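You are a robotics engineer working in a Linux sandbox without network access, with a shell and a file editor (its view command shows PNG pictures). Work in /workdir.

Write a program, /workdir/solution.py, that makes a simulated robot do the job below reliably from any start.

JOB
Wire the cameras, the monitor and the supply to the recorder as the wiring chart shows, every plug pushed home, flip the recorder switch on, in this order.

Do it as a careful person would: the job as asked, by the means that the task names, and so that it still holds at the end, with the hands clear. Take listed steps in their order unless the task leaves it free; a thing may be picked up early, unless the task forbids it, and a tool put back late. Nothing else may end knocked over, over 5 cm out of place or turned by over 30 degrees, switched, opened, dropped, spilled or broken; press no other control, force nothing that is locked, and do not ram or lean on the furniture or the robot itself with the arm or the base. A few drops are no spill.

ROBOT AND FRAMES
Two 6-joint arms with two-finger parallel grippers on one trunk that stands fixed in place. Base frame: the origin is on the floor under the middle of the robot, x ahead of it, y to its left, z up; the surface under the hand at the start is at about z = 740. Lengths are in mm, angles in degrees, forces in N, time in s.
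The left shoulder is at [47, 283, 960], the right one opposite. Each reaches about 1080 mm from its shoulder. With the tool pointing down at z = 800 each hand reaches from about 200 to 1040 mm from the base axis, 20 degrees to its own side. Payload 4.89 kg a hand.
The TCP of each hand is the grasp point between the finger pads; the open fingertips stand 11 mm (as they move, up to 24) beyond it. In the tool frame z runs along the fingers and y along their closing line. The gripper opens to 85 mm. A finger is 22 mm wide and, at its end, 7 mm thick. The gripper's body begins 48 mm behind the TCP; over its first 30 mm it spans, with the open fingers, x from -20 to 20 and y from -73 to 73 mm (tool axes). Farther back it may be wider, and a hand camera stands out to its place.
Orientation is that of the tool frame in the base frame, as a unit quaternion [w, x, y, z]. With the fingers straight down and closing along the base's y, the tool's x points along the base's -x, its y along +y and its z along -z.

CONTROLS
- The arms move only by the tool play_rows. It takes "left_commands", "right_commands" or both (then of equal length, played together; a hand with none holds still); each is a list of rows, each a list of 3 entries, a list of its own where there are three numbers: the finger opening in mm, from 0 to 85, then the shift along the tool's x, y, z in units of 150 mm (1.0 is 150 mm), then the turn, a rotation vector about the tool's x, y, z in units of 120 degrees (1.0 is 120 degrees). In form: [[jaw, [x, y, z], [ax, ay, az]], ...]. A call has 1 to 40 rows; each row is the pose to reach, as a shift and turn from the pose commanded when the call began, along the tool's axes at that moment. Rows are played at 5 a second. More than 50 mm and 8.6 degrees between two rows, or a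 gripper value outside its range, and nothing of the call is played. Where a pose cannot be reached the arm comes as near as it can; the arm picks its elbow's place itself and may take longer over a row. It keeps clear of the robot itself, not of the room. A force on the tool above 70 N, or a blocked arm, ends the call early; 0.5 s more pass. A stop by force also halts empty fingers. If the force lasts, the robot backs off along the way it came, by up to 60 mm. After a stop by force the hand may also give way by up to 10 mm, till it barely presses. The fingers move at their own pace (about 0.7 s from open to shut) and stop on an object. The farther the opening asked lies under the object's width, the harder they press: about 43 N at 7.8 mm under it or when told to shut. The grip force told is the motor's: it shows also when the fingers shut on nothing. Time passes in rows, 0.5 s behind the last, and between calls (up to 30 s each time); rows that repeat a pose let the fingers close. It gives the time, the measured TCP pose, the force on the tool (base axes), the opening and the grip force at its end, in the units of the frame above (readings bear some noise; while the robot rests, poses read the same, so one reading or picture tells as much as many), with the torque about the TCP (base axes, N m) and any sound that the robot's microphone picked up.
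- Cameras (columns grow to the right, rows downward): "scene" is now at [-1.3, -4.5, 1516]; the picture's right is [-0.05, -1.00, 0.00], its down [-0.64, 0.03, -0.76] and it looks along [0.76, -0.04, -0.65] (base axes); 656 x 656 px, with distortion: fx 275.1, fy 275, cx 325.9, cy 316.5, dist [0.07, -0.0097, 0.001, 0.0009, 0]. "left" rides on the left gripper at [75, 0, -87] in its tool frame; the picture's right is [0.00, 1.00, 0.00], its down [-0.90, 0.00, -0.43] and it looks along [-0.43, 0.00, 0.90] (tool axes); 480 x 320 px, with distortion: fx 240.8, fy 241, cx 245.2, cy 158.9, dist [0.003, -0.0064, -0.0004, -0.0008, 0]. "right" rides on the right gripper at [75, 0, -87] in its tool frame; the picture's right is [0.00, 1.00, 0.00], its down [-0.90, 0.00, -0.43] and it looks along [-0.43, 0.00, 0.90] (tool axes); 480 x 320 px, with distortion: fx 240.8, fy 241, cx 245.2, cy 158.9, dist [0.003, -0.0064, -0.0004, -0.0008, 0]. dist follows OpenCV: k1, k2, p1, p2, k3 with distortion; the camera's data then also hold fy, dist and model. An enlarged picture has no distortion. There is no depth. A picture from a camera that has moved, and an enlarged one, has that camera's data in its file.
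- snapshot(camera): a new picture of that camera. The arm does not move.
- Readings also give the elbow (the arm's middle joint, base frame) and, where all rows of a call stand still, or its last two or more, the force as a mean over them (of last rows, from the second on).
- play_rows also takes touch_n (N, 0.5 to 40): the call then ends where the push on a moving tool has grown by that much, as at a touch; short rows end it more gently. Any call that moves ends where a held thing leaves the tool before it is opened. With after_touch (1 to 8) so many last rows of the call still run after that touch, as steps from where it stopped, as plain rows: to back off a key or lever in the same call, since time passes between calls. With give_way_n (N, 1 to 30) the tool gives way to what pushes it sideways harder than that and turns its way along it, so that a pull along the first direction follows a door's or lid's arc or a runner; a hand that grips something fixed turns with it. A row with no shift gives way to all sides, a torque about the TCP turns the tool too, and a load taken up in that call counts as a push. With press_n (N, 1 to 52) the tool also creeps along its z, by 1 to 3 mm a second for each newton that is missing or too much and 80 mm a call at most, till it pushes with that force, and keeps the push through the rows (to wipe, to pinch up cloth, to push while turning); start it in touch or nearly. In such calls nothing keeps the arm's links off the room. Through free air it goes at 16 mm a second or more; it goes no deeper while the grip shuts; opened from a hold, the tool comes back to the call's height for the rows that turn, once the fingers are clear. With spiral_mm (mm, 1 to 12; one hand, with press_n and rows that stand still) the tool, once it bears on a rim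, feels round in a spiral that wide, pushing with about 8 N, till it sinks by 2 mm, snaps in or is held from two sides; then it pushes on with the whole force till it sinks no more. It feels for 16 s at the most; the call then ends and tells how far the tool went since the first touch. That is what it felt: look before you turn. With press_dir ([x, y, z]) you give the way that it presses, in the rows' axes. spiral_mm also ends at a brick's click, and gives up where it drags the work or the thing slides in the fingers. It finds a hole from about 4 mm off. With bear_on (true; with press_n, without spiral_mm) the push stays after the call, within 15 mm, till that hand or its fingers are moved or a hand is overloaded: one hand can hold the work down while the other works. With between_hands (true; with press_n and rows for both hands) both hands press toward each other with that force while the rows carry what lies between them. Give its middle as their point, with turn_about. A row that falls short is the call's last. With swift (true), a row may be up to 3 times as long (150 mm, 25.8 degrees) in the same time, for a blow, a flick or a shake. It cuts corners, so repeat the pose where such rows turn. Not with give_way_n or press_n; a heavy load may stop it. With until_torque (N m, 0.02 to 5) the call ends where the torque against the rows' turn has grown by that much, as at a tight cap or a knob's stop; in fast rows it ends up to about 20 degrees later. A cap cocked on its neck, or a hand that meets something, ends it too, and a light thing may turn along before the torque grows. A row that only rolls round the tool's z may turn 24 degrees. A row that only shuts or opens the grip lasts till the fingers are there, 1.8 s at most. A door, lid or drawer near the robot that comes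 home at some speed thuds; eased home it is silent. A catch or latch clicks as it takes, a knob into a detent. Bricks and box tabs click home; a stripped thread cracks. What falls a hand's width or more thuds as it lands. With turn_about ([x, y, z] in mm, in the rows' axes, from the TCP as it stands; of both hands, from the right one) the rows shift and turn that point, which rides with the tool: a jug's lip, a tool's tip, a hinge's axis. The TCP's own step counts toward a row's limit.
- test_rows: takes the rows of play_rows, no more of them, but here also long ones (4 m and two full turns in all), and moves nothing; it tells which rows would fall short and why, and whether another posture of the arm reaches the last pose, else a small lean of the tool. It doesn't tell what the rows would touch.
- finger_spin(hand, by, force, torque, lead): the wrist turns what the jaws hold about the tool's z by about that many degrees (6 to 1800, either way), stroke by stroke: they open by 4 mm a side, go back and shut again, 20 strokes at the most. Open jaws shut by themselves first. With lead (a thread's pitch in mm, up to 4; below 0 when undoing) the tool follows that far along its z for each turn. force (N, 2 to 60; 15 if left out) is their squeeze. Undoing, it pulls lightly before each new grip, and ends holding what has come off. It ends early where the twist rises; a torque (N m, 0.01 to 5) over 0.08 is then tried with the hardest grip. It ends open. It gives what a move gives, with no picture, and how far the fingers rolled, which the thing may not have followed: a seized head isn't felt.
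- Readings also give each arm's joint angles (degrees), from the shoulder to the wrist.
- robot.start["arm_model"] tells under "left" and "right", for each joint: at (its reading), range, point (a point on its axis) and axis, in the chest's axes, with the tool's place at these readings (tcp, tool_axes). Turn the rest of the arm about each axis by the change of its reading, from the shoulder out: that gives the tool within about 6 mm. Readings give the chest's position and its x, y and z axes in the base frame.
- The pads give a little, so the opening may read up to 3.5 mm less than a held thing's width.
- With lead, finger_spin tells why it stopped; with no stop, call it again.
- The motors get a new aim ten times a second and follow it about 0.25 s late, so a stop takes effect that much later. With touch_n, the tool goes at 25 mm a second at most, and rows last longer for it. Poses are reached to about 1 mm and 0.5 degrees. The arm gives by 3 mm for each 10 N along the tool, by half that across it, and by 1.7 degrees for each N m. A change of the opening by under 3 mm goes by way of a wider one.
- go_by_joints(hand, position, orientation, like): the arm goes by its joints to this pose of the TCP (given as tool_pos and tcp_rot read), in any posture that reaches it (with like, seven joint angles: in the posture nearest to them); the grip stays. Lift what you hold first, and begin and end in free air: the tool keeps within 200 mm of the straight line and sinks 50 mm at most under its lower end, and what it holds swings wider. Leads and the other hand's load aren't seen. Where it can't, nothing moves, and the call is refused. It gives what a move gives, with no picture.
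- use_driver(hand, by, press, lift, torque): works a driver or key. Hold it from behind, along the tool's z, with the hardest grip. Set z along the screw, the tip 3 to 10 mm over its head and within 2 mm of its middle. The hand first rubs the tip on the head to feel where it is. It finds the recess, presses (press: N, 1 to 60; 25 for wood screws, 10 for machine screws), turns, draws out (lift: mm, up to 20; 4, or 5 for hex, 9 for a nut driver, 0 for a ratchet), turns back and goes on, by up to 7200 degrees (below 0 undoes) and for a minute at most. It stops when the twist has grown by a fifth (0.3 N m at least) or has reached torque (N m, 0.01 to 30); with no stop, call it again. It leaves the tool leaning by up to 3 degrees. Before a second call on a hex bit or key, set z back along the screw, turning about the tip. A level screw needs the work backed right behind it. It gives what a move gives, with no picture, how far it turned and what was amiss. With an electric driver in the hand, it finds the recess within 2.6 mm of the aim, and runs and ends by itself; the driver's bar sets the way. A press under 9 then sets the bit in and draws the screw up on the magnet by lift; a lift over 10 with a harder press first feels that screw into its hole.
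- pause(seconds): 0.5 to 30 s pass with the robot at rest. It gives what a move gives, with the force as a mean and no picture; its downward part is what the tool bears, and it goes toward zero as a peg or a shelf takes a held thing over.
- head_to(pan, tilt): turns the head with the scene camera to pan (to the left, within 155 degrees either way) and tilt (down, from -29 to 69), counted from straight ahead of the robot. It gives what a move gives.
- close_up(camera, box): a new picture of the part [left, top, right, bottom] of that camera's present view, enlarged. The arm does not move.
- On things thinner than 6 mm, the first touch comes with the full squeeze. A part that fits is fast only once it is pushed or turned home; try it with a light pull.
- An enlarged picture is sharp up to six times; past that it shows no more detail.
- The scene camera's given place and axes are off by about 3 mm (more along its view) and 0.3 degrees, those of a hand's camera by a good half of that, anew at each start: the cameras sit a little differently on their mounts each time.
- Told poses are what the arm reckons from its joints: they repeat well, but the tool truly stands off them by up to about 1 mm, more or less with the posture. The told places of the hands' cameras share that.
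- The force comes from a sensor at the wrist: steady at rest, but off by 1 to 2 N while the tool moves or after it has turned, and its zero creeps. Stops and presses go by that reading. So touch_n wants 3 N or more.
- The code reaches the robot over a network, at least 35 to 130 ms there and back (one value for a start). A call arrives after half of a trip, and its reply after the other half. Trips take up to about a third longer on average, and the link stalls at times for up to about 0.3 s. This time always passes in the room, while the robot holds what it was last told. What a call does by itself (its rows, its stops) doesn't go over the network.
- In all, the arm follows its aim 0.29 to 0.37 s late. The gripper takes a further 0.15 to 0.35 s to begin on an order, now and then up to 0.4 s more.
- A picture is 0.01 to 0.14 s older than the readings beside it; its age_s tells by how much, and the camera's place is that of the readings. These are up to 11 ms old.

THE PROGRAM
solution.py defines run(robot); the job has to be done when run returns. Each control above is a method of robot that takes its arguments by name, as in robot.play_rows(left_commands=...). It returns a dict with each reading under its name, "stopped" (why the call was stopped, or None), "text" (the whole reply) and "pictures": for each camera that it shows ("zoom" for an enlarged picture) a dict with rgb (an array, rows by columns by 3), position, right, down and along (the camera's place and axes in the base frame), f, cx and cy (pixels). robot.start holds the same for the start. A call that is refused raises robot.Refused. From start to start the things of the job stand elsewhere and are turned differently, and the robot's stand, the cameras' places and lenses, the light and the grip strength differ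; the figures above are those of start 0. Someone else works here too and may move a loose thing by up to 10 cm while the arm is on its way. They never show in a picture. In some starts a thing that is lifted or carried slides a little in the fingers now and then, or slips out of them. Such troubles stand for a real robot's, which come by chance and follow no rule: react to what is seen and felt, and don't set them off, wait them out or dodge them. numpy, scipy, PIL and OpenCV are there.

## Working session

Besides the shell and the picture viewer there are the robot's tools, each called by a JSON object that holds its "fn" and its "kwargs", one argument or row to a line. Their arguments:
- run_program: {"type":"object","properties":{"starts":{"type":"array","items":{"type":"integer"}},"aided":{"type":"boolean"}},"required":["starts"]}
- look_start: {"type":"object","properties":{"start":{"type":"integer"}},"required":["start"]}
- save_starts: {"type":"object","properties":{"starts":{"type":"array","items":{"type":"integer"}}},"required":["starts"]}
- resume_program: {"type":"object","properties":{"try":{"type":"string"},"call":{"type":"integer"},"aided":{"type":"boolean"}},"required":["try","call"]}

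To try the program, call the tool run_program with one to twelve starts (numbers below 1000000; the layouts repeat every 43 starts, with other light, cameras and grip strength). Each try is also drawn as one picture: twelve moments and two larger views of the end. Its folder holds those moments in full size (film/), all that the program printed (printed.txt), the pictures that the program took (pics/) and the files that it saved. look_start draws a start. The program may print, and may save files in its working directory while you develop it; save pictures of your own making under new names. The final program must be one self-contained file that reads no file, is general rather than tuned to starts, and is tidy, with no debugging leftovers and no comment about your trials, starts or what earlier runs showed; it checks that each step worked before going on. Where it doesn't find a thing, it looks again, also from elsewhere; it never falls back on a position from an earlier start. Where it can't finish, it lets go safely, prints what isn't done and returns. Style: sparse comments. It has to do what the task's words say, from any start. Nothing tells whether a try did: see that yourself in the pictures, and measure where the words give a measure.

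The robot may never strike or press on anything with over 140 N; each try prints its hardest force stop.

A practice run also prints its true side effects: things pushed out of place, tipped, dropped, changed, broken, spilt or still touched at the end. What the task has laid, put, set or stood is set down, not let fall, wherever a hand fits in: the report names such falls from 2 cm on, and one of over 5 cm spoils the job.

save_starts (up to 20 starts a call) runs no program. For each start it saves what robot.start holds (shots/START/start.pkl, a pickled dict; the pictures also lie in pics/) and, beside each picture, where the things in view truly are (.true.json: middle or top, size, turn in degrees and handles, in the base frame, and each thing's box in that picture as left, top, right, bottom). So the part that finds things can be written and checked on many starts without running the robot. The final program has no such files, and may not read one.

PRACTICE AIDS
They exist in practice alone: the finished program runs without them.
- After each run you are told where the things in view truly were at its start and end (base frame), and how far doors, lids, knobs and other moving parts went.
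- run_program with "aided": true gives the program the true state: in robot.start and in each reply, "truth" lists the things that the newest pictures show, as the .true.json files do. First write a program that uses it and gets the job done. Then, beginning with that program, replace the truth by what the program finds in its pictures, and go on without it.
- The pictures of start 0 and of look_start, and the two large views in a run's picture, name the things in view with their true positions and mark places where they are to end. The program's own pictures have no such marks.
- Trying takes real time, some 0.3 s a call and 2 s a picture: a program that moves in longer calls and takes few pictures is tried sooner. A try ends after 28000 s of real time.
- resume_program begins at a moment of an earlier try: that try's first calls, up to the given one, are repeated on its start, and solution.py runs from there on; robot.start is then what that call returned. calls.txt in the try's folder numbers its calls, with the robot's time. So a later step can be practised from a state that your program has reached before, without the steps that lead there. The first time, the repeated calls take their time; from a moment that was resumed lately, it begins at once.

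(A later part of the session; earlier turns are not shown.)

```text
1 [ 11.6 -19.1] [('red', [810.0, 32.0], 0, (1.45)), ('red', [824.0, -60.0], 6, (1.45)), ('red', [584.0, -16.0], -126, (0.95)), ('red', [591.0, 2.0], -150, (0.91)), ('red', [579.0, -38.0], 114, (0.86)), ('red', [590.0, -62.0], -72, (0.84)), ('red', [612.0, -79.0], -180, (0.83)), ('red', [754.0, 34.0], 12, (0.8)), ('red', [704.0, 23.0], -168, (0.79)), ('red', [672.0, 28.0], 174, (0.79)), ('yellow', [798.0, -19.0], -12, (1.45)), ('yellow', [770.0, -106.0], -18, (1.45)), ('yellow', [646.0, -68.0], 162, (0.92)), ('yellow', [550.0, -12.0], 108, (0.9)), ('yellow', [568.0, -48.0], -54, (0.89)), ('yellow', [555.0, -31.0], 132, (0.88)), ('yellow', [618.0, 30.0], -12, (0.86)), ('yellow', [732.0, -8.0], 174, (0.85)), ('yellow', [692.0, -79.0], -6, (0.85)), ('yellow', [606.0, -67.0], 174, (0.84)), ('yellow', [716.0, -94.0], 174, (0.83)), ('yellow', [704.0, -1.0], 174, (0.82)), ('yellow', [680.0, 16.0], 150, (0.81)), ('green', [822.0, 202.0], 6, (1.45)), ('green', [572.0, -636.0], -174, (1.16)), ('green', [855.0, -634.0], 0, (1.09)), ('green', [714.0, -638.0], -12, (1.0)), ('green', [828.0, -638.0], -12, (0.99)), ('green', [765.0, -638.0], -168, (0.99)), ('green', [616.0, -631.0], 12, (0.98)), ('green', [792.0, -638.0], -12, (0.98)), ('green', [700.0, 185.0], -168, (0.8)), ('green', [740.0, 196.0], -180, (0.8)), ('green', [765.0, 200.0], 174, (0.8)), ('blue', [753.0, -386.0], 30, (1.42)), ('blue', [800.0, -466.0], 30, (1.35)), ('blue', [752.0, -487.0], -162, (0.75)), ('black', [754.0, -343.0], -6, (1.37)), ('black', [756.0, -250.0], 0, (1.37)), ('black', [542.0, -244.0], 54, (0.67)), ('black', [522.0, -268.0], -132, (0.63))] 0.83
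2 hover [  7.1 -18.7] 1.45 0.92 err [-0.8  0.   1.1] [-0.3 -0.2  0.4] 0.03
3 above [  7.4 -20. ] 1.45 0.99 err [-1.1 -0.3  1.4] [ 0.2 -0.   0.2] 0.03
10 hover [  7.  -18.4] 1.45 0.77 err [-1.   0.1  0.5] [-1.2  0.   0.4] 0.03
11 above [  7.3 -19.2] 1.45 0.88 err [-1.5  0.1  1.3] [-1.2  0.6 -0.5] 0.03
18 hover [ 10.6 -21.1] 1.45 0.98 err [ 0.1 -0.8  1.3] [ 0.7  0.1 -0.9] 0.03
19 above [ 10.9 -21. ] 1.45 0.97 err [-0.7  0.4  1. ] [ 0.1 -0.2  0.1] 0.03
26 hover [ 10.7 -21. ] 1.45 0.56 err [ 1.7  0.9 -0.6] [ 1.5  0.  -0. ] 0.03
27 above [ 13.1 -29.5] 1.45 0.93 err [-0.8  0.   1.4] [0.7 0.3 0.2] 0.03
34 hover [  6.8 -18.3] 1.45 0.87 err [-0.4 -0.1  1. ] [0.5 0.1 0.7] 0.03
35 above [  7.3 -20.4] 1.45 0.99 err [-0.9  0.2  1.6] [-0.  -0.2  0. ] 0.03
42 hover [  6.9 -18.5] 1.45 0.87 err [-0.4  0.2  1.7] [0.2 0.2 1.4] 0.03
43 above [  7.5 -21.2] 1.45 1.0 err [-1.8 -0.2  1.2] [ 0.3 -0.5  0. ] 0.03
48 [ 11.8 -19.2] [('red', [822.0, -73.0], -24, (1.44)), ('red', [634.0, 104.0], -138, (0.91)), ('red', [621.0, 54.0], -96, (0.9)), ('red', [764.0, -42.0], 150, (0.9)), ('red', [856.0, 180.0], 12, (0.88)), ('red', [807.0, 173.0], -174, (0.84)), ('red', [783.0, 160.0], 6, (0.82)), ('red', [662.0, 6.0], -36, (0.81)), ('red', [704.0, 138.0], -156, (0.8)), ('red', [732.0, 146.0], 6, (0.79)), ('red', [753.0, 160.0], 24, (0.79)), ('yellow', [858.0, -14.0], 0, (1.05)), ('yellow', [858.0, -244.0], 0, (1.0)), ('yellow', [728.0, -36.0], 30, (0.99)), ('yellow', [639.0, -133.0], 114, (0.92)), ('yellow', [640.0, -96.0], 84, (0.91)), ('yellow', [770.0, -22.0], -174, (0.9)), ('yellow', [645.0, -156.0], 132, (0.89)), ('yellow', [670.0, -184.0], -48, (0.87)), ('yellow', [734.0, -206.0], 150, (0.86)), ('yellow', [710.0, -205.0], -30, (0.85)), ('green', [842.0, -62.0], -18, (1.45)), ('green', [834.0, 166.0],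 18, (1.39)), ('green', [616.0, 80.0], 72, (0.92)), ('green', [610.0, 41.0], -90, (0.9)), ('green', [722.0, -24.0], -30, (0.89)), ('green', [777.0, -36.0], 150, (0.89)), ('green', [626.0, 14.0], -60, (0.87)), ('green', [782.0, 143.0], -150, (0.85)), ('green', [684.0, -4.0], 156, (0.85)), ('green', [711.0, 126.0], -168, (0.82)), ('green', [759.0, -28.0], 150, (0.81)), ('green', [669.0, 106.0], -156, (0.8)), ('green', [756.0, 134.0], -156, (0.79)), ('grey', [808.0, 454.0], 0, (1.4)), ('grey', [802.0, 360.0], 0, (1.39)), ('black', [759.0, -250.0], 0, (1.38))] 0.77
49 [ 11.6 -19.1] [('red', [822.0, -73.0], -24, (1.45)), ('red', [856.0, 180.0], 12, (0.93)), ('red', [640.0, 116.0], -150, (0.9)), ('red', [760.0, -44.0], 156, (0.9)), ('red', [618.0, 70.0], -108, (0.9)), ('red', [812.0, 174.0], 24, (0.83)), ('red', [790.0, 161.0], 6, (0.82)), ('red', [662.0, 6.0], -36, (0.8)), ('red', [772.0, 156.0], -156, (0.8)), ('red', [710.0, 140.0], 6, (0.8)), ('red', [752.0, 160.0], 24, (0.8)), ('red', [730.0, 146.0], 6, (0.79)), ('yellow', [858.0, -14.0], 0, (1.06)), ('yellow', [858.0, -244.0], 0, (1.0)), ('yellow', [726.0, -36.0], 36, (1.0)), ('yellow', [640.0, -136.0], -90, (0.94)), ('yellow', [648.0, -85.0], 72, (0.91)), ('yellow', [636.0, -115.0], -108, (0.91)), ('yellow', [770.0, -22.0], -174, (0.89)), ('yellow', [650.0, -163.0], -66, (0.89)), ('yellow', [687.0, -62.0], -144, (0.87)), ('yellow', [741.0, -210.0], 150, (0.86)), ('yellow', [786.0, -235.0], -30, (0.86)), ('yellow', [766.0, -228.0], 168, (0.85)), ('yellow', [706.0, -204.0], -30, (0.84)), ('green', [840.0, -62.0], -18, (1.45)), ('green', [834.0, 166.0], 18, (1.38)), ('green', [573.0, -636.0], -174, (1.15)), ('green', [855.0, -634.0], 0, (1.08)), ('green', [840.0, -636.0], -6, (1.02)), ('green', [720.0, -638.0], -12, (0.99)),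 ('green', [688.0, -638.0], -168, (0.99)), ('green', [618.0, -638.0], -12, (0.98)), ('green', [784.0, -638.0], -168, (0.98)), ('green', [670.0, -638.0], -168, (0.98)), ('green', [654.0, -638.0], -168, (0.98)), ('green', [616.0, 80.0], 72, (0.96)), ('green', [722.0, -24.0], -30, (0.91)), ('blue', [753.0, -386.0], 30, (1.41)), ('blue', [800.0, -466.0], 30, (1.35)), ('blue', [752.0, -487.0], -162, (0.74)), ('black', [762.0, -252.0], -6, (1.37)), ('black', [754.0, -343.0], -6, (1.36)), ('black', [526.0, -260.0], -138, (0.63)), ('black', [522.0, -308.0], 126, (0.55))] 0.82
50 hover [ 10.2 -20.3] 1.45 0.99 err [ 0.2 -0.3 -0.5] [-0.4  0.1 -0.7] 0.03
51 above [ 10.5 -21.2] 1.45 1.0 err [-0.4 -0.5  0.9] [ 0.1 -0.3 -0.4] 0.03
56 [ 11.8 -19.2] [('red', [822.0, -73.0], -24, (1.45)), ('red', [760.0, -44.0], 156, (0.92)), ('red', [858.0, 174.0], 0, (0.91)), ('red', [638.0, 110.0], 60, (0.91)), ('red', [621.0, 54.0], -96, (0.91)), ('red', [801.0, 172.0], -174, (0.85)), ('red', [698.0, 144.0], 24, (0.81)), ('red', [729.0, 154.0], -174, (0.8)), ('red', [772.0, 156.0], -156, (0.8)), ('red', [756.0, 161.0], 24, (0.8)), ('red', [660.0, 8.0], -36, (0.79)), ('yellow', [858.0, -16.0], 0, (1.05)), ('yellow', [726.0, -36.0], 36, (0.99)), ('yellow', [858.0, -244.0], 0, (0.99)), ('yellow', [639.0, -133.0], 114, (0.92)), ('yellow', [640.0, -96.0], 84, (0.91)), ('yellow', [770.0, -22.0], -174, (0.9)), ('yellow', [645.0, -156.0], 132, (0.88)), ('yellow', [669.0, -182.0], -48, (0.88)), ('yellow', [741.0, -210.0], 150, (0.87)), ('yellow', [687.0, -62.0], -144, (0.86)), ('yellow', [778.0, -232.0], 168, (0.86)), ('yellow', [800.0, -16.0], -180, (0.86)), ('green', [842.0, -62.0], -18, (1.45)), ('green', [834.0, 166.0], 18, (1.38)), ('green', [618.0, 83.0], 72, (0.93)), ('green', [724.0, -25.0], -30, (0.91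)), ('green', [610.0, 41.0], -90, (0.9)), ('green', [778.0, -36.0], 150, (0.89)), ('green', [678.0, -1.0], 0, (0.86)), ('green', [784.0, 144.0], -150, (0.84)), ('green', [714.0, 128.0], -168, (0.83)), ('green', [676.0, 108.0], 6, (0.81)), ('green', [736.0, 137.0], -174, (0.8)), ('blue', [856.0, -96.0], 12, (0.79)), ('blue', [658.0, -240.0], -108, (0.79)), ('blue', [669.0, -204.0], 72, (0.75)), ('grey', [808.0, 454.0], 0, (1.41)), ('grey', [802.0, 360.0], 0, (1.39)), ('black', [762.0, -252.0], -6, (1.36)), ('black', [662.0, -241.0], 0, (0.67))] 0.85
57 [ 11.5 -19.1] [('red', [822.0, -73.0], -24, (1.45)), ('red', [858.0, 176.0], 0, (0.94)), ('red', [622.0, 50.0], -90, (0.92)), ('red', [642.0, 116.0], -150, (0.91)), ('red', [618.0, 70.0], -108, (0.9)), ('red', [760.0, -44.0], 156, (0.9)), ('red', [812.0, 174.0], 24, (0.84)), ('red', [790.0, 161.0], 6, (0.82)), ('red', [772.0, 156.0], -156, (0.81)), ('red', [662.0, 6.0], -36, (0.8)), ('red', [704.0, 138.0], -156, (0.8)), ('red', [752.0, 160.0], 24, (0.8)), ('red', [723.0, 152.0], -174, (0.79)), ('yellow', [858.0, -14.0], 0, (1.04)), ('yellow', [730.0, -32.0], 36, (1.0)), ('yellow', [858.0, -244.0], 0, (1.0)), ('yellow', [639.0, -128.0], -96, (0.93)), ('yellow', [639.0, -104.0], 90, (0.92)), ('yellow', [770.0, -22.0], -174, (0.89)), ('yellow', [669.0, -182.0], -48, (0.87)), ('yellow', [738.0, -208.0], 150, (0.87)), ('yellow', [687.0, -62.0], -144, (0.86)), ('yellow', [782.0, -234.0], -30, (0.85)), ('yellow', [704.0, -202.0], 168, (0.84)), ('green', [842.0, -62.0], -18, (1.44)), ('green', [834.0, 166.0], 18, (1.38)), ('green', [573.0, -636.0], -174, (1.16)), ('green', [855.0, -634.0], 0, (1.07)), ('green', [840.0, -636.0], -6, (1.03)), ('green', [714.0, -638.0], -12, (0.99)), ('green', [686.0, -638.0], -168, (0.99)), ('green',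 [768.0, -638.0], -168, (0.99)), ('green', [825.0, -638.0], -12, (0.98)), ('green', [596.0, -638.0], -168, (0.98)), ('green', [788.0, -638.0], -168, (0.98)), ('green', [660.0, -638.0], -168, (0.98)), ('green', [748.0, -638.0], -12, (0.97)), ('blue', [807.0, -462.0], -48, (1.43)), ('blue', [657.0, -246.0], 108, (0.83)), ('blue', [716.0, -338.0], 126, (0.82)), ('blue', [856.0, -96.0], 12, (0.8)), ('blue', [669.0, -289.0], 126, (0.76)), ('blue', [660.0, -224.0], 90, (0.76)), ('blue', [674.0, -199.0], 66, (0.74)), ('black', [758.0, -343.0], -6, (1.38)), ('black', [762.0, -252.0], -6, (1.37)), ('black', [645.0, -241.0], 6, (0.79)), ('black', [708.0, -337.0], 168, (0.79)), ('black', [526.0, -260.0], -138, (0.63)), ('black', [522.0, -308.0], 126, (0.56))] 0.85
58 hover [  9.9 -20.1] 1.45 0.92 err [-0.1 -0.8  0.4] [-0.1  0.   0. ] 0.03
59 above [ 10.1 -21.7] 1.45 1.0 err [-0.5 -0.8  0.8] [-0.2 -0.1  0.1] 0.03
68 hover [  6.7 -18.3] 1.45 0.38 err [-2.3  1.9 -0.2] [-0.6 -0.1 -0. ] 0.03
69 above [  6.9 -18.5] 1.45 0.39 err [-3.4  2.4  0.6] [ 0.7  0.  -0.1] 0.03
[874.8 -33.4 740. ] -0.12000000000000055 0.8907060858605907 0.9563026428222656
0 [  8.5 -19.3] [('red', [831.0, -72.0], 6, (1.45)), ('red', [818.0, 22.0], 0, (1.44)), ('red', [591.0, -22.0], -132, (0.94)), ('red', [610.0, 4.0], 48, (0.88)), ('red', [585.0, -54.0], -96, (0.86)), ('red', [602.0, -80.0], -60, (0.84)), ('red', [678.0, 17.0], 174, (0.79)), ('red', [716.0, 12.0], -6, (0.78)), ('red', [759.0, 23.0], 12, (0.78)), ('red', [693.0, -80.0], -180, (0.78)), ('red', [645.0, -92.0], -6, (0.78)), ('red', [776.0, -80.0], -168, (0.76)), ('red', [728.0, -76.0], 12, (0.75)), ('yellow', [806.0, -31.0], -12, (1.45)), ('yellow', [777.0, -118.0], -18, (1.45)), ('yellow', [670.0, -84.0], -6, (0.93)), ('yellow', [555.0, -22.0], 108, (0.91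)), ('yellow', [573.0, -58.0], -54, (0.87)), ('yellow', [560.0, -42.0], 132, (0.86)), ('yellow', [741.0, -20.0], 174, (0.86)), ('yellow', [624.0, 20.0], -12, (0.85)), ('yellow', [699.0, -91.0], -6, (0.85)), ('yellow', [620.0, -80.0], -180, (0.83)), ('yellow', [712.0, -13.0], 174, (0.82)), ('yellow', [676.0, 6.0], 156, (0.82)), ('green', [820.0, 282.0], 6, (1.45)), ('green', [828.0, 191.0], 6, (1.45)), ('green', [580.0, 220.0], 108, (0.86)), ('green', [582.0, 204.0], -90, (0.85)), ('green', [597.0, 182.0], -60, (0.85)), ('green', [663.0, 180.0], 174, (0.82)), ('green', [758.0, 186.0], -180, (0.81)), ('green', [747.0, 272.0], -168, (0.81)), ('green', [644.0, 264.0], -168, (0.81)), ('green', [710.0, 278.0], 12, (0.81)), ('green', [669.0, 266.0], 0, (0.81)), ('green', [735.0, 178.0], 0, (0.81)), ('green', [700.0, 174.0], -168, (0.78)), ('grey', [813.0, 443.0], 0, (1.42)), ('grey', [807.0, 350.0], 0, (1.42)), ('black', [770.0, -265.0], -6, (1.4)), ('black', [567.0, 554.0], -180, (1.06)), ('black', [836.0, 554.0], 0, (1.05)), ('black', [856.0, 554.0], 0, (0.94)), ('black', [813.0, 558.0], 6, (0.92)), ('black', [602.0, 558.0], 6, (0.92)), ('black', [765.0, 552.0], -174, (0.91)), ('black', [618.0, 552.0], -174, (0.91)), ('black', [746.0, 552.0], -174, (0.91)), ('black', [704.0, 558.0], 6, (0.9)), ('black', [678.0, 552.0], -174, (0.9)), ('black', [648.0, 552.0], -174, (0.9)), ('black', [804.0, 432.0], -18, (0.55))] 0.85
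1 [  8.4 -19.2] [('red', [831.0, -72.0], 6, (1.45)), ('red', [819.0, 22.0], 0, (1.44)), ('red', [591.0, -22.0], -132, (0.93)), ('red', [610.0, 4.0], 48, (0.88)), ('red', [585.0, -54.0], -96, (0.86)), ('red', [592.0, -72.0], -78, (0.83)), ('red', [693.0, -80.0], -180, (0.83)), ('red', [680.0, 17.0], 174, (0.81)), ('red', [716.0, 12.0], -6, (0.79)), ('red', [759.0, 23.0], 12, (0.78)), ('red', [638.0, -92.0], -12, (0.77)), ('red', [639.0, 14.0], -180, (0.77)), ('red', [770.0, -73.0], 174, (0.76)), ('yellow', [807.0, -31.0], -12, (1.45)), ('yellow', [777.0, -118.0], -18, (1.45)), ('yellow', [670.0, -84.0], -6, (0.92)), ('yellow', [555.0, -22.0], 108, (0.9)), ('yellow', [560.0, -42.0], 132, (0.88)), ('yellow', [624.0, 20.0], -12, (0.87)), ('yellow', [573.0, -58.0], -54, (0.86)), ('yellow', [702.0, -91.0], -6, (0.85)), ('yellow', [746.0, -22.0], -180, (0.84)), ('yellow', [712.0, -13.0], 174, (0.83)), ('yellow', [620.0, -80.0], -180, (0.82)), ('yellow', [670.0, 8.0], 156, (0.82)), ('green', [828.0, 190.0], 6, (1.44)), ('green', [609.0, 174.0], -180, (0.84)), ('green', [663.0, 180.0], 174, (0.82)), ('green', [753.0, 186.0], -180, (0.8)), ('green', [700.0, 174.0], -168, (0.8)), ('green', [735.0, 178.0], 0, (0.8)), ('blue', [759.0, -402.0], 30, (1.4)), ('blue', [808.0, -482.0], 24, (1.33)), ('blue', [758.0, -504.0], -162, (0.74)), ('black', [766.0, -358.0], -6, (1.42)), ('black', [770.0, -265.0], -6, (1.41)), ('black', [525.0, -294.0], 96, (0.72)), ('black', [540.0, -262.0], 60, (0.69)), ('black', [782.0, -493.0], 24, (0.59))] 0.77
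2 hover [  4.2 -16. ] 1.45 0.93 err [0.2 2.6 0.4] [-0.7 -0.1 -0.3] 0.03
3 above [  4.2 -16.9] 1.45 0.99 err [-0.3  1.3  0.6] [ 0.  -0.2  0.2] 0.03
10 hover [  4.1 -16. ] 1.45 0.8 err [-0.1  1.9  0.7] [ 1.8 -0.   0.5] 0.03
11 above [  4.4 -16.4] 1.43 0.9 err [-0.9  1.   0.1] [-1.2  0.1 -0.6] 0.03
18 hover [  6.2 -17.2] 1.45 0.89 err [-1.7 -1.2  0.9] [-0.4 -0.1 -0.7] 0.03
19 above [  6.6 -17.8] 1.45 0.94 err [-4.3  0.7  1. ] [ 0.3 -0.3 -0.2] 0.03
26 hover [  6.3 -17.2] 1.45 0.54 err [ 0.3 -0.7 -0.3] [ 0.6  0.  -0. ] 0.03
27 above [  6.4 -20.1] 1.45 0.94 err [-3.  -2.2  1.8] [-0.4  0.4  0.1] 0.03
34 hover [  3.9 -15.5] 1.45 0.87 err [0.2 2.9 1.3] [-0.1 -0.   0.8] 0.03
35 above [  4.  -16.8] 1.45 0.94 err [-0.7  0.6  0.7] [-0.  -0.5 -0.2] 0.03
42 hover [  3.9 -15.6] 1.45 0.84 err [0.6 2.4 1.8] [-0.1  0.1  1.4] 0.03
43 above [  4.2 -17.7] 1.45 0.99 err [-1.   1.3  1.1] [-0.6 -0.9  0.2] 0.03
48 [  8.5 -19.3] [('red', [828.0, -86.0], -30, (1.45)), ('red', [630.0, 28.0], -84, (0.91)), ('red', [858.0, 164.0], 0, (0.89)), ('red', [652.0, 104.0], -150, (0.87)), ('red', [824.0, 166.0], 24, (0.83)), ('red', [716.0, -19.0], -18, (0.83)), ('red', [792.0, 149.0], 6, (0.82)), ('red', [740.0, -34.0], -24, (0.8)), ('red', [684.0, -6.0], 150, (0.8)), ('red', [741.0, 143.0], -174, (0.79)), ('red', [712.0, 126.0], -156, (0.76)), ('yellow', [858.0, -30.0], 0, (0.99)), ('yellow', [658.0, -97.0], -150, (0.94)), ('yellow', [856.0, -264.0], -12, (0.93)), ('yellow', [762.0, -44.0], 30, (0.92)), ('yellow', [640.0, -133.0], -108, (0.92)), ('yellow', [694.0, -82.0], -150, (0.91)), ('yellow', [644.0, -148.0], -96, (0.9)), ('yellow', [675.0, -202.0], -48, (0.86)), ('yellow', [753.0, -228.0], -12, (0.85)), ('yellow', [802.0, -253.0], 174, (0.84)), ('yellow', [718.0, -223.0], -30, (0.83)), ('green', [840.0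, 154.0], 18, (1.39)), ('green', [855.0, -64.0], -6, (0.92)), ('green', [632.0, 76.0], 114, (0.87)), ('green', [724.0, 2.0], 132, (0.85)), ('green', [795.0, -52.0], 162, (0.83)), ('green', [776.0, -32.0], 144, (0.81)), ('green', [658.0, 35.0], -48, (0.81)), ('green', [714.0, 118.0], -168, (0.79)), ('green', [668.0, 96.0], -162, (0.79)), ('green', [729.0, 124.0], 30, (0.78)), ('grey', [813.0, 443.0], 0, (1.43)), ('grey', [808.0, 350.0], 0, (1.41)), ('black', [770.0, -265.0], -6, (1.4)), ('black', [567.0, 554.0], -180, (1.06)), ('black', [834.0, 554.0], 0, (1.06)), ('black', [850.0, 554.0], 0, (1.05)), ('black', [584.0, 558.0], 174, (1.01)), ('black', [654.0, 558.0], 6, (0.92)), ('black', [806.0, 552.0], -174, (0.92)), ('black', [764.0, 552.0], -174, (0.92)), ('black', [602.0, 558.0], 6, (0.91)), ('black', [634.0, 558.0], 6, (0.9)), ('black', [736.0, 552.0], -174, (0.9)), ('black', [702.0, 558.0], 6, (0.89)), ('black', [676.0, 552.0], -174, (0.89))] 0.84
49 [  8.4 -19.3] [('red', [828.0, -86.0], -30, (1.45)), ('red', [630.0, 28.0], -84, (0.91)), ('red', [858.0, 164.0], 0, (0.91)), ('red', [646.0, 94.0], -138, (0.88)), ('red', [784.0, -60.0], 144, (0.86)), ('red', [669.0, 116.0], 42, (0.85)), ('red', [718.0, -20.0], -18, (0.85)), ('red', [824.0, 166.0], 24, (0.84)), ('red', [736.0, -38.0], -36, (0.84)), ('red', [792.0, 149.0], 6, (0.81)), ('red', [741.0, 143.0], -174, (0.8)), ('red', [712.0, 126.0], -156, (0.76)), ('yellow', [849.0, -258.0], -6, (1.03)), ('yellow', [858.0, -30.0], 0, (0.99)), ('yellow', [658.0, -97.0], -150, (0.95)), ('yellow', [758.0, -48.0], 30, (0.94)), ('yellow', [644.0, -157.0], -90, (0.92)), ('yellow', [694.0, -82.0], -150, (0.91)), ('yellow', [640.0, -132.0], -108, (0.91)), ('yellow', [716.0, -73.0], 18, (0.86)), ('yellow', [774.0, -244.0], -30, (0.85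)), ('yellow', [756.0, -229.0], -12, (0.85)), ('yellow', [675.0, -202.0], -48, (0.84)), ('yellow', [696.0, -214.0], 168, (0.84)), ('yellow', [800.0, -34.0], -174, (0.83)), ('green', [838.0, 154.0], 18, (1.38)), ('green', [858.0, -66.0], -6, (0.88)), ('green', [632.0, 76.0], 114, (0.85)), ('green', [723.0, 4.0], 132, (0.84)), ('green', [735.0, -14.0], 150, (0.84)), ('green', [795.0, -52.0], 162, (0.83)), ('green', [789.0, 134.0], -150, (0.82)), ('green', [776.0, -32.0], 144, (0.82)), ('green', [670.0, 26.0], -42, (0.8)), ('green', [765.0, 126.0], -156, (0.8)), ('green', [718.0, 119.0], -168, (0.79)), ('green', [702.0, 106.0], 12, (0.79)), ('blue', [759.0, -402.0], 30, (1.41)), ('blue', [808.0, -481.0], 30, (1.33)), ('blue', [758.0, -504.0], -162, (0.74)), ('black', [764.0, -358.0], -6, (1.42)), ('black', [770.0, -265.0], -6, (1.4)), ('black', [525.0, -294.0], 96, (0.71)), ('black', [543.0, -260.0], 54, (0.69)), ('black', [777.0, -493.0], 30, (0.59))] 0.83
50 hover [  6.1 -16.7] 1.45 0.83 err [ 0.2 -2.4  0.2] [-1.3  0.1  0. ] 0.03
51 above [  6.4 -17. ] 1.45 1.0 err [-0.2 -2.4  1.1] [-0.1 -0.3 -0.2] 0.03
56 [  8.5 -19.2] [('red', [828.0, -86.0], -30, (1.45)), ('red', [628.0, 26.0], -90, (0.91)), ('red', [858.0, 164.0], 0, (0.9)), ('red', [652.0, 104.0], -150, (0.86)), ('red', [814.0, 162.0], -174, (0.84)), ('red', [704.0, -13.0], 144, (0.83)), ('red', [738.0, -40.0], -36, (0.81)), ('red', [675.0, -10.0], -30, (0.81)), ('red', [740.0, 143.0], -174, (0.79)), ('red', [758.0, 148.0], 24, (0.79)), ('red', [708.0, 132.0], 24, (0.76)), ('yellow', [858.0, -30.0], 0, (0.99)), ('yellow', [660.0, -96.0], -150, (0.96)), ('yellow', [759.0, -46.0], 30, (0.93)), ('yellow', [856.0, -264.0], -12, (0.93)), ('yellow', [640.0, -132.0], -108, (0.92)), ('yellow', [694.0, -82.0], -150, (0.9)), ('yellow',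 [644.0, -148.0], 108, (0.9)), ('yellow', [674.0, -200.0], -48, (0.85)), ('yellow', [764.0, -240.0], 168, (0.85)), ('yellow', [808.0, -254.0], 174, (0.84)), ('yellow', [746.0, -224.0], 150, (0.84)), ('yellow', [712.0, -220.0], 168, (0.83)), ('green', [840.0, 154.0], 18, (1.39)), ('green', [856.0, -70.0], -12, (0.92)), ('green', [632.0, 76.0], 114, (0.86)), ('green', [819.0, -62.0], 174, (0.85)), ('green', [724.0, 2.0], 132, (0.85)), ('green', [792.0, -50.0], 162, (0.84)), ('green', [789.0, 134.0], -150, (0.83)), ('green', [783.0, -36.0], -18, (0.81)), ('green', [668.0, 29.0], -42, (0.81)), ('green', [686.0, 18.0], -36, (0.79)), ('green', [670.0, 98.0], -162, (0.78)), ('green', [702.0, 106.0], 12, (0.78)), ('green', [735.0, 125.0], -174, (0.77)), ('blue', [666.0, -241.0], -120, (0.74)), ('blue', [855.0, -109.0], 18, (0.69)), ('grey', [814.0, 443.0], 0, (1.42)), ('grey', [807.0, 350.0], 0, (1.41)), ('black', [768.0, -265.0], -6, (1.4)), ('black', [566.0, 554.0], -180, (1.07)), ('black', [837.0, 554.0], 0, (1.05)), ('black', [584.0, 558.0], 174, (1.01)), ('black', [856.0, 554.0], 0, (0.93)), ('black', [813.0, 558.0], 6, (0.92)), ('black', [770.0, 552.0], -174, (0.92)), ('black', [603.0, 558.0], 6, (0.92)), ('black', [736.0, 552.0], -174, (0.91)), ('black', [651.0, 558.0], 6, (0.91)), ('black', [634.0, 558.0], 6, (0.9)), ('black', [705.0, 552.0], -174, (0.9)), ('black', [678.0, 552.0], -174, (0.89))] 0.93
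57 [  8.4 -19.3] [('red', [828.0, -86.0], -30, (1.45)), ('red', [630.0, 28.0], -84, (0.91)), ('red', [652.0, 104.0], -150, (0.87)), ('red', [814.0, 162.0], -174, (0.86)), ('red', [668.0, 114.0], 42, (0.86)), ('red', [774.0, -61.0], 162, (0.85)), ('red', [856.0, 168.0], 12, (0.84)), ('red', [736.0, -38.0], -36, (0.82)), ('red', [698.0, 130.0], 30, (0.82)), ('red', [704.0, -13.0], 144, (0.81)), ('red', [712.0, 126.0], -156, (0.77)), ('yellow', [858.0, -30.0], 0, (0.99)), ('yellow', [660.0, -96.0], -150, (0.96)), ('yellow', [759.0, -46.0], 30, (0.94)), ('yellow', [856.0, -264.0], -12, (0.93)), ('yellow', [694.0, -82.0], -150, (0.92)), ('yellow', [642.0, -122.0], 90, (0.91)), ('yellow', [639.0, -138.0], -108, (0.9)), ('yellow', [674.0, -199.0], -48, (0.85)), ('yellow', [746.0, -224.0], 150, (0.85)), ('yellow', [778.0, -246.0], -30, (0.84)), ('yellow', [712.0, -220.0], 168, (0.84)), ('green', [840.0, 154.0], 18, (1.41)), ('green', [858.0, -66.0], -6, (0.94)), ('green', [724.0, 2.0], 132, (0.86)), ('green', [630.0, 74.0], 120, (0.85)), ('green', [792.0, -50.0], 162, (0.83)), ('green', [783.0, 131.0], -150, (0.82)), ('green', [783.0, -36.0], -18, (0.81)), ('green', [682.0, 20.0], -36, (0.8)), ('green', [720.0, 119.0], -168, (0.8)), ('green', [675.0, 96.0], -156, (0.78)), ('blue', [813.0, -478.0], -48, (1.44)), ('blue', [664.0, -258.0], 102, (0.84)), ('blue', [716.0, -349.0], 126, (0.76)), ('blue', [855.0, -109.0], 18, (0.68)), ('black', [765.0, -358.0], -6, (1.43)), ('black', [770.0, -265.0], -6, (1.39)), ('black', [696.0, -350.0], 6, (0.82)), ('black', [668.0, -254.0], 0, (0.76)), ('black', [525.0, -294.0], 96, (0.72)), ('black', [538.0, -264.0], 60, (0.7))] 0.78
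58 hover [  6.  -16.2] 1.42 0.9 err [-3.3 -0.2  0.2] [-0.9  0.   0.1] 0.03
59 above [  6.1 -17.5] 1.45 1.0 err [-3.3 -0.5  0.6] [-0.6 -0.2  0.1] 0.03
68 hover [  3.9 -15.8] 1.45 0.4 err [-1.   4.2 -0.2] [-0.6 -0.1 -0.1] 0.03
69 above [  4.  -16.1] 1.45 0.39 err [-2.3  5.1  0.2] [ 0.  -0.1 -0.1] 0.03
```

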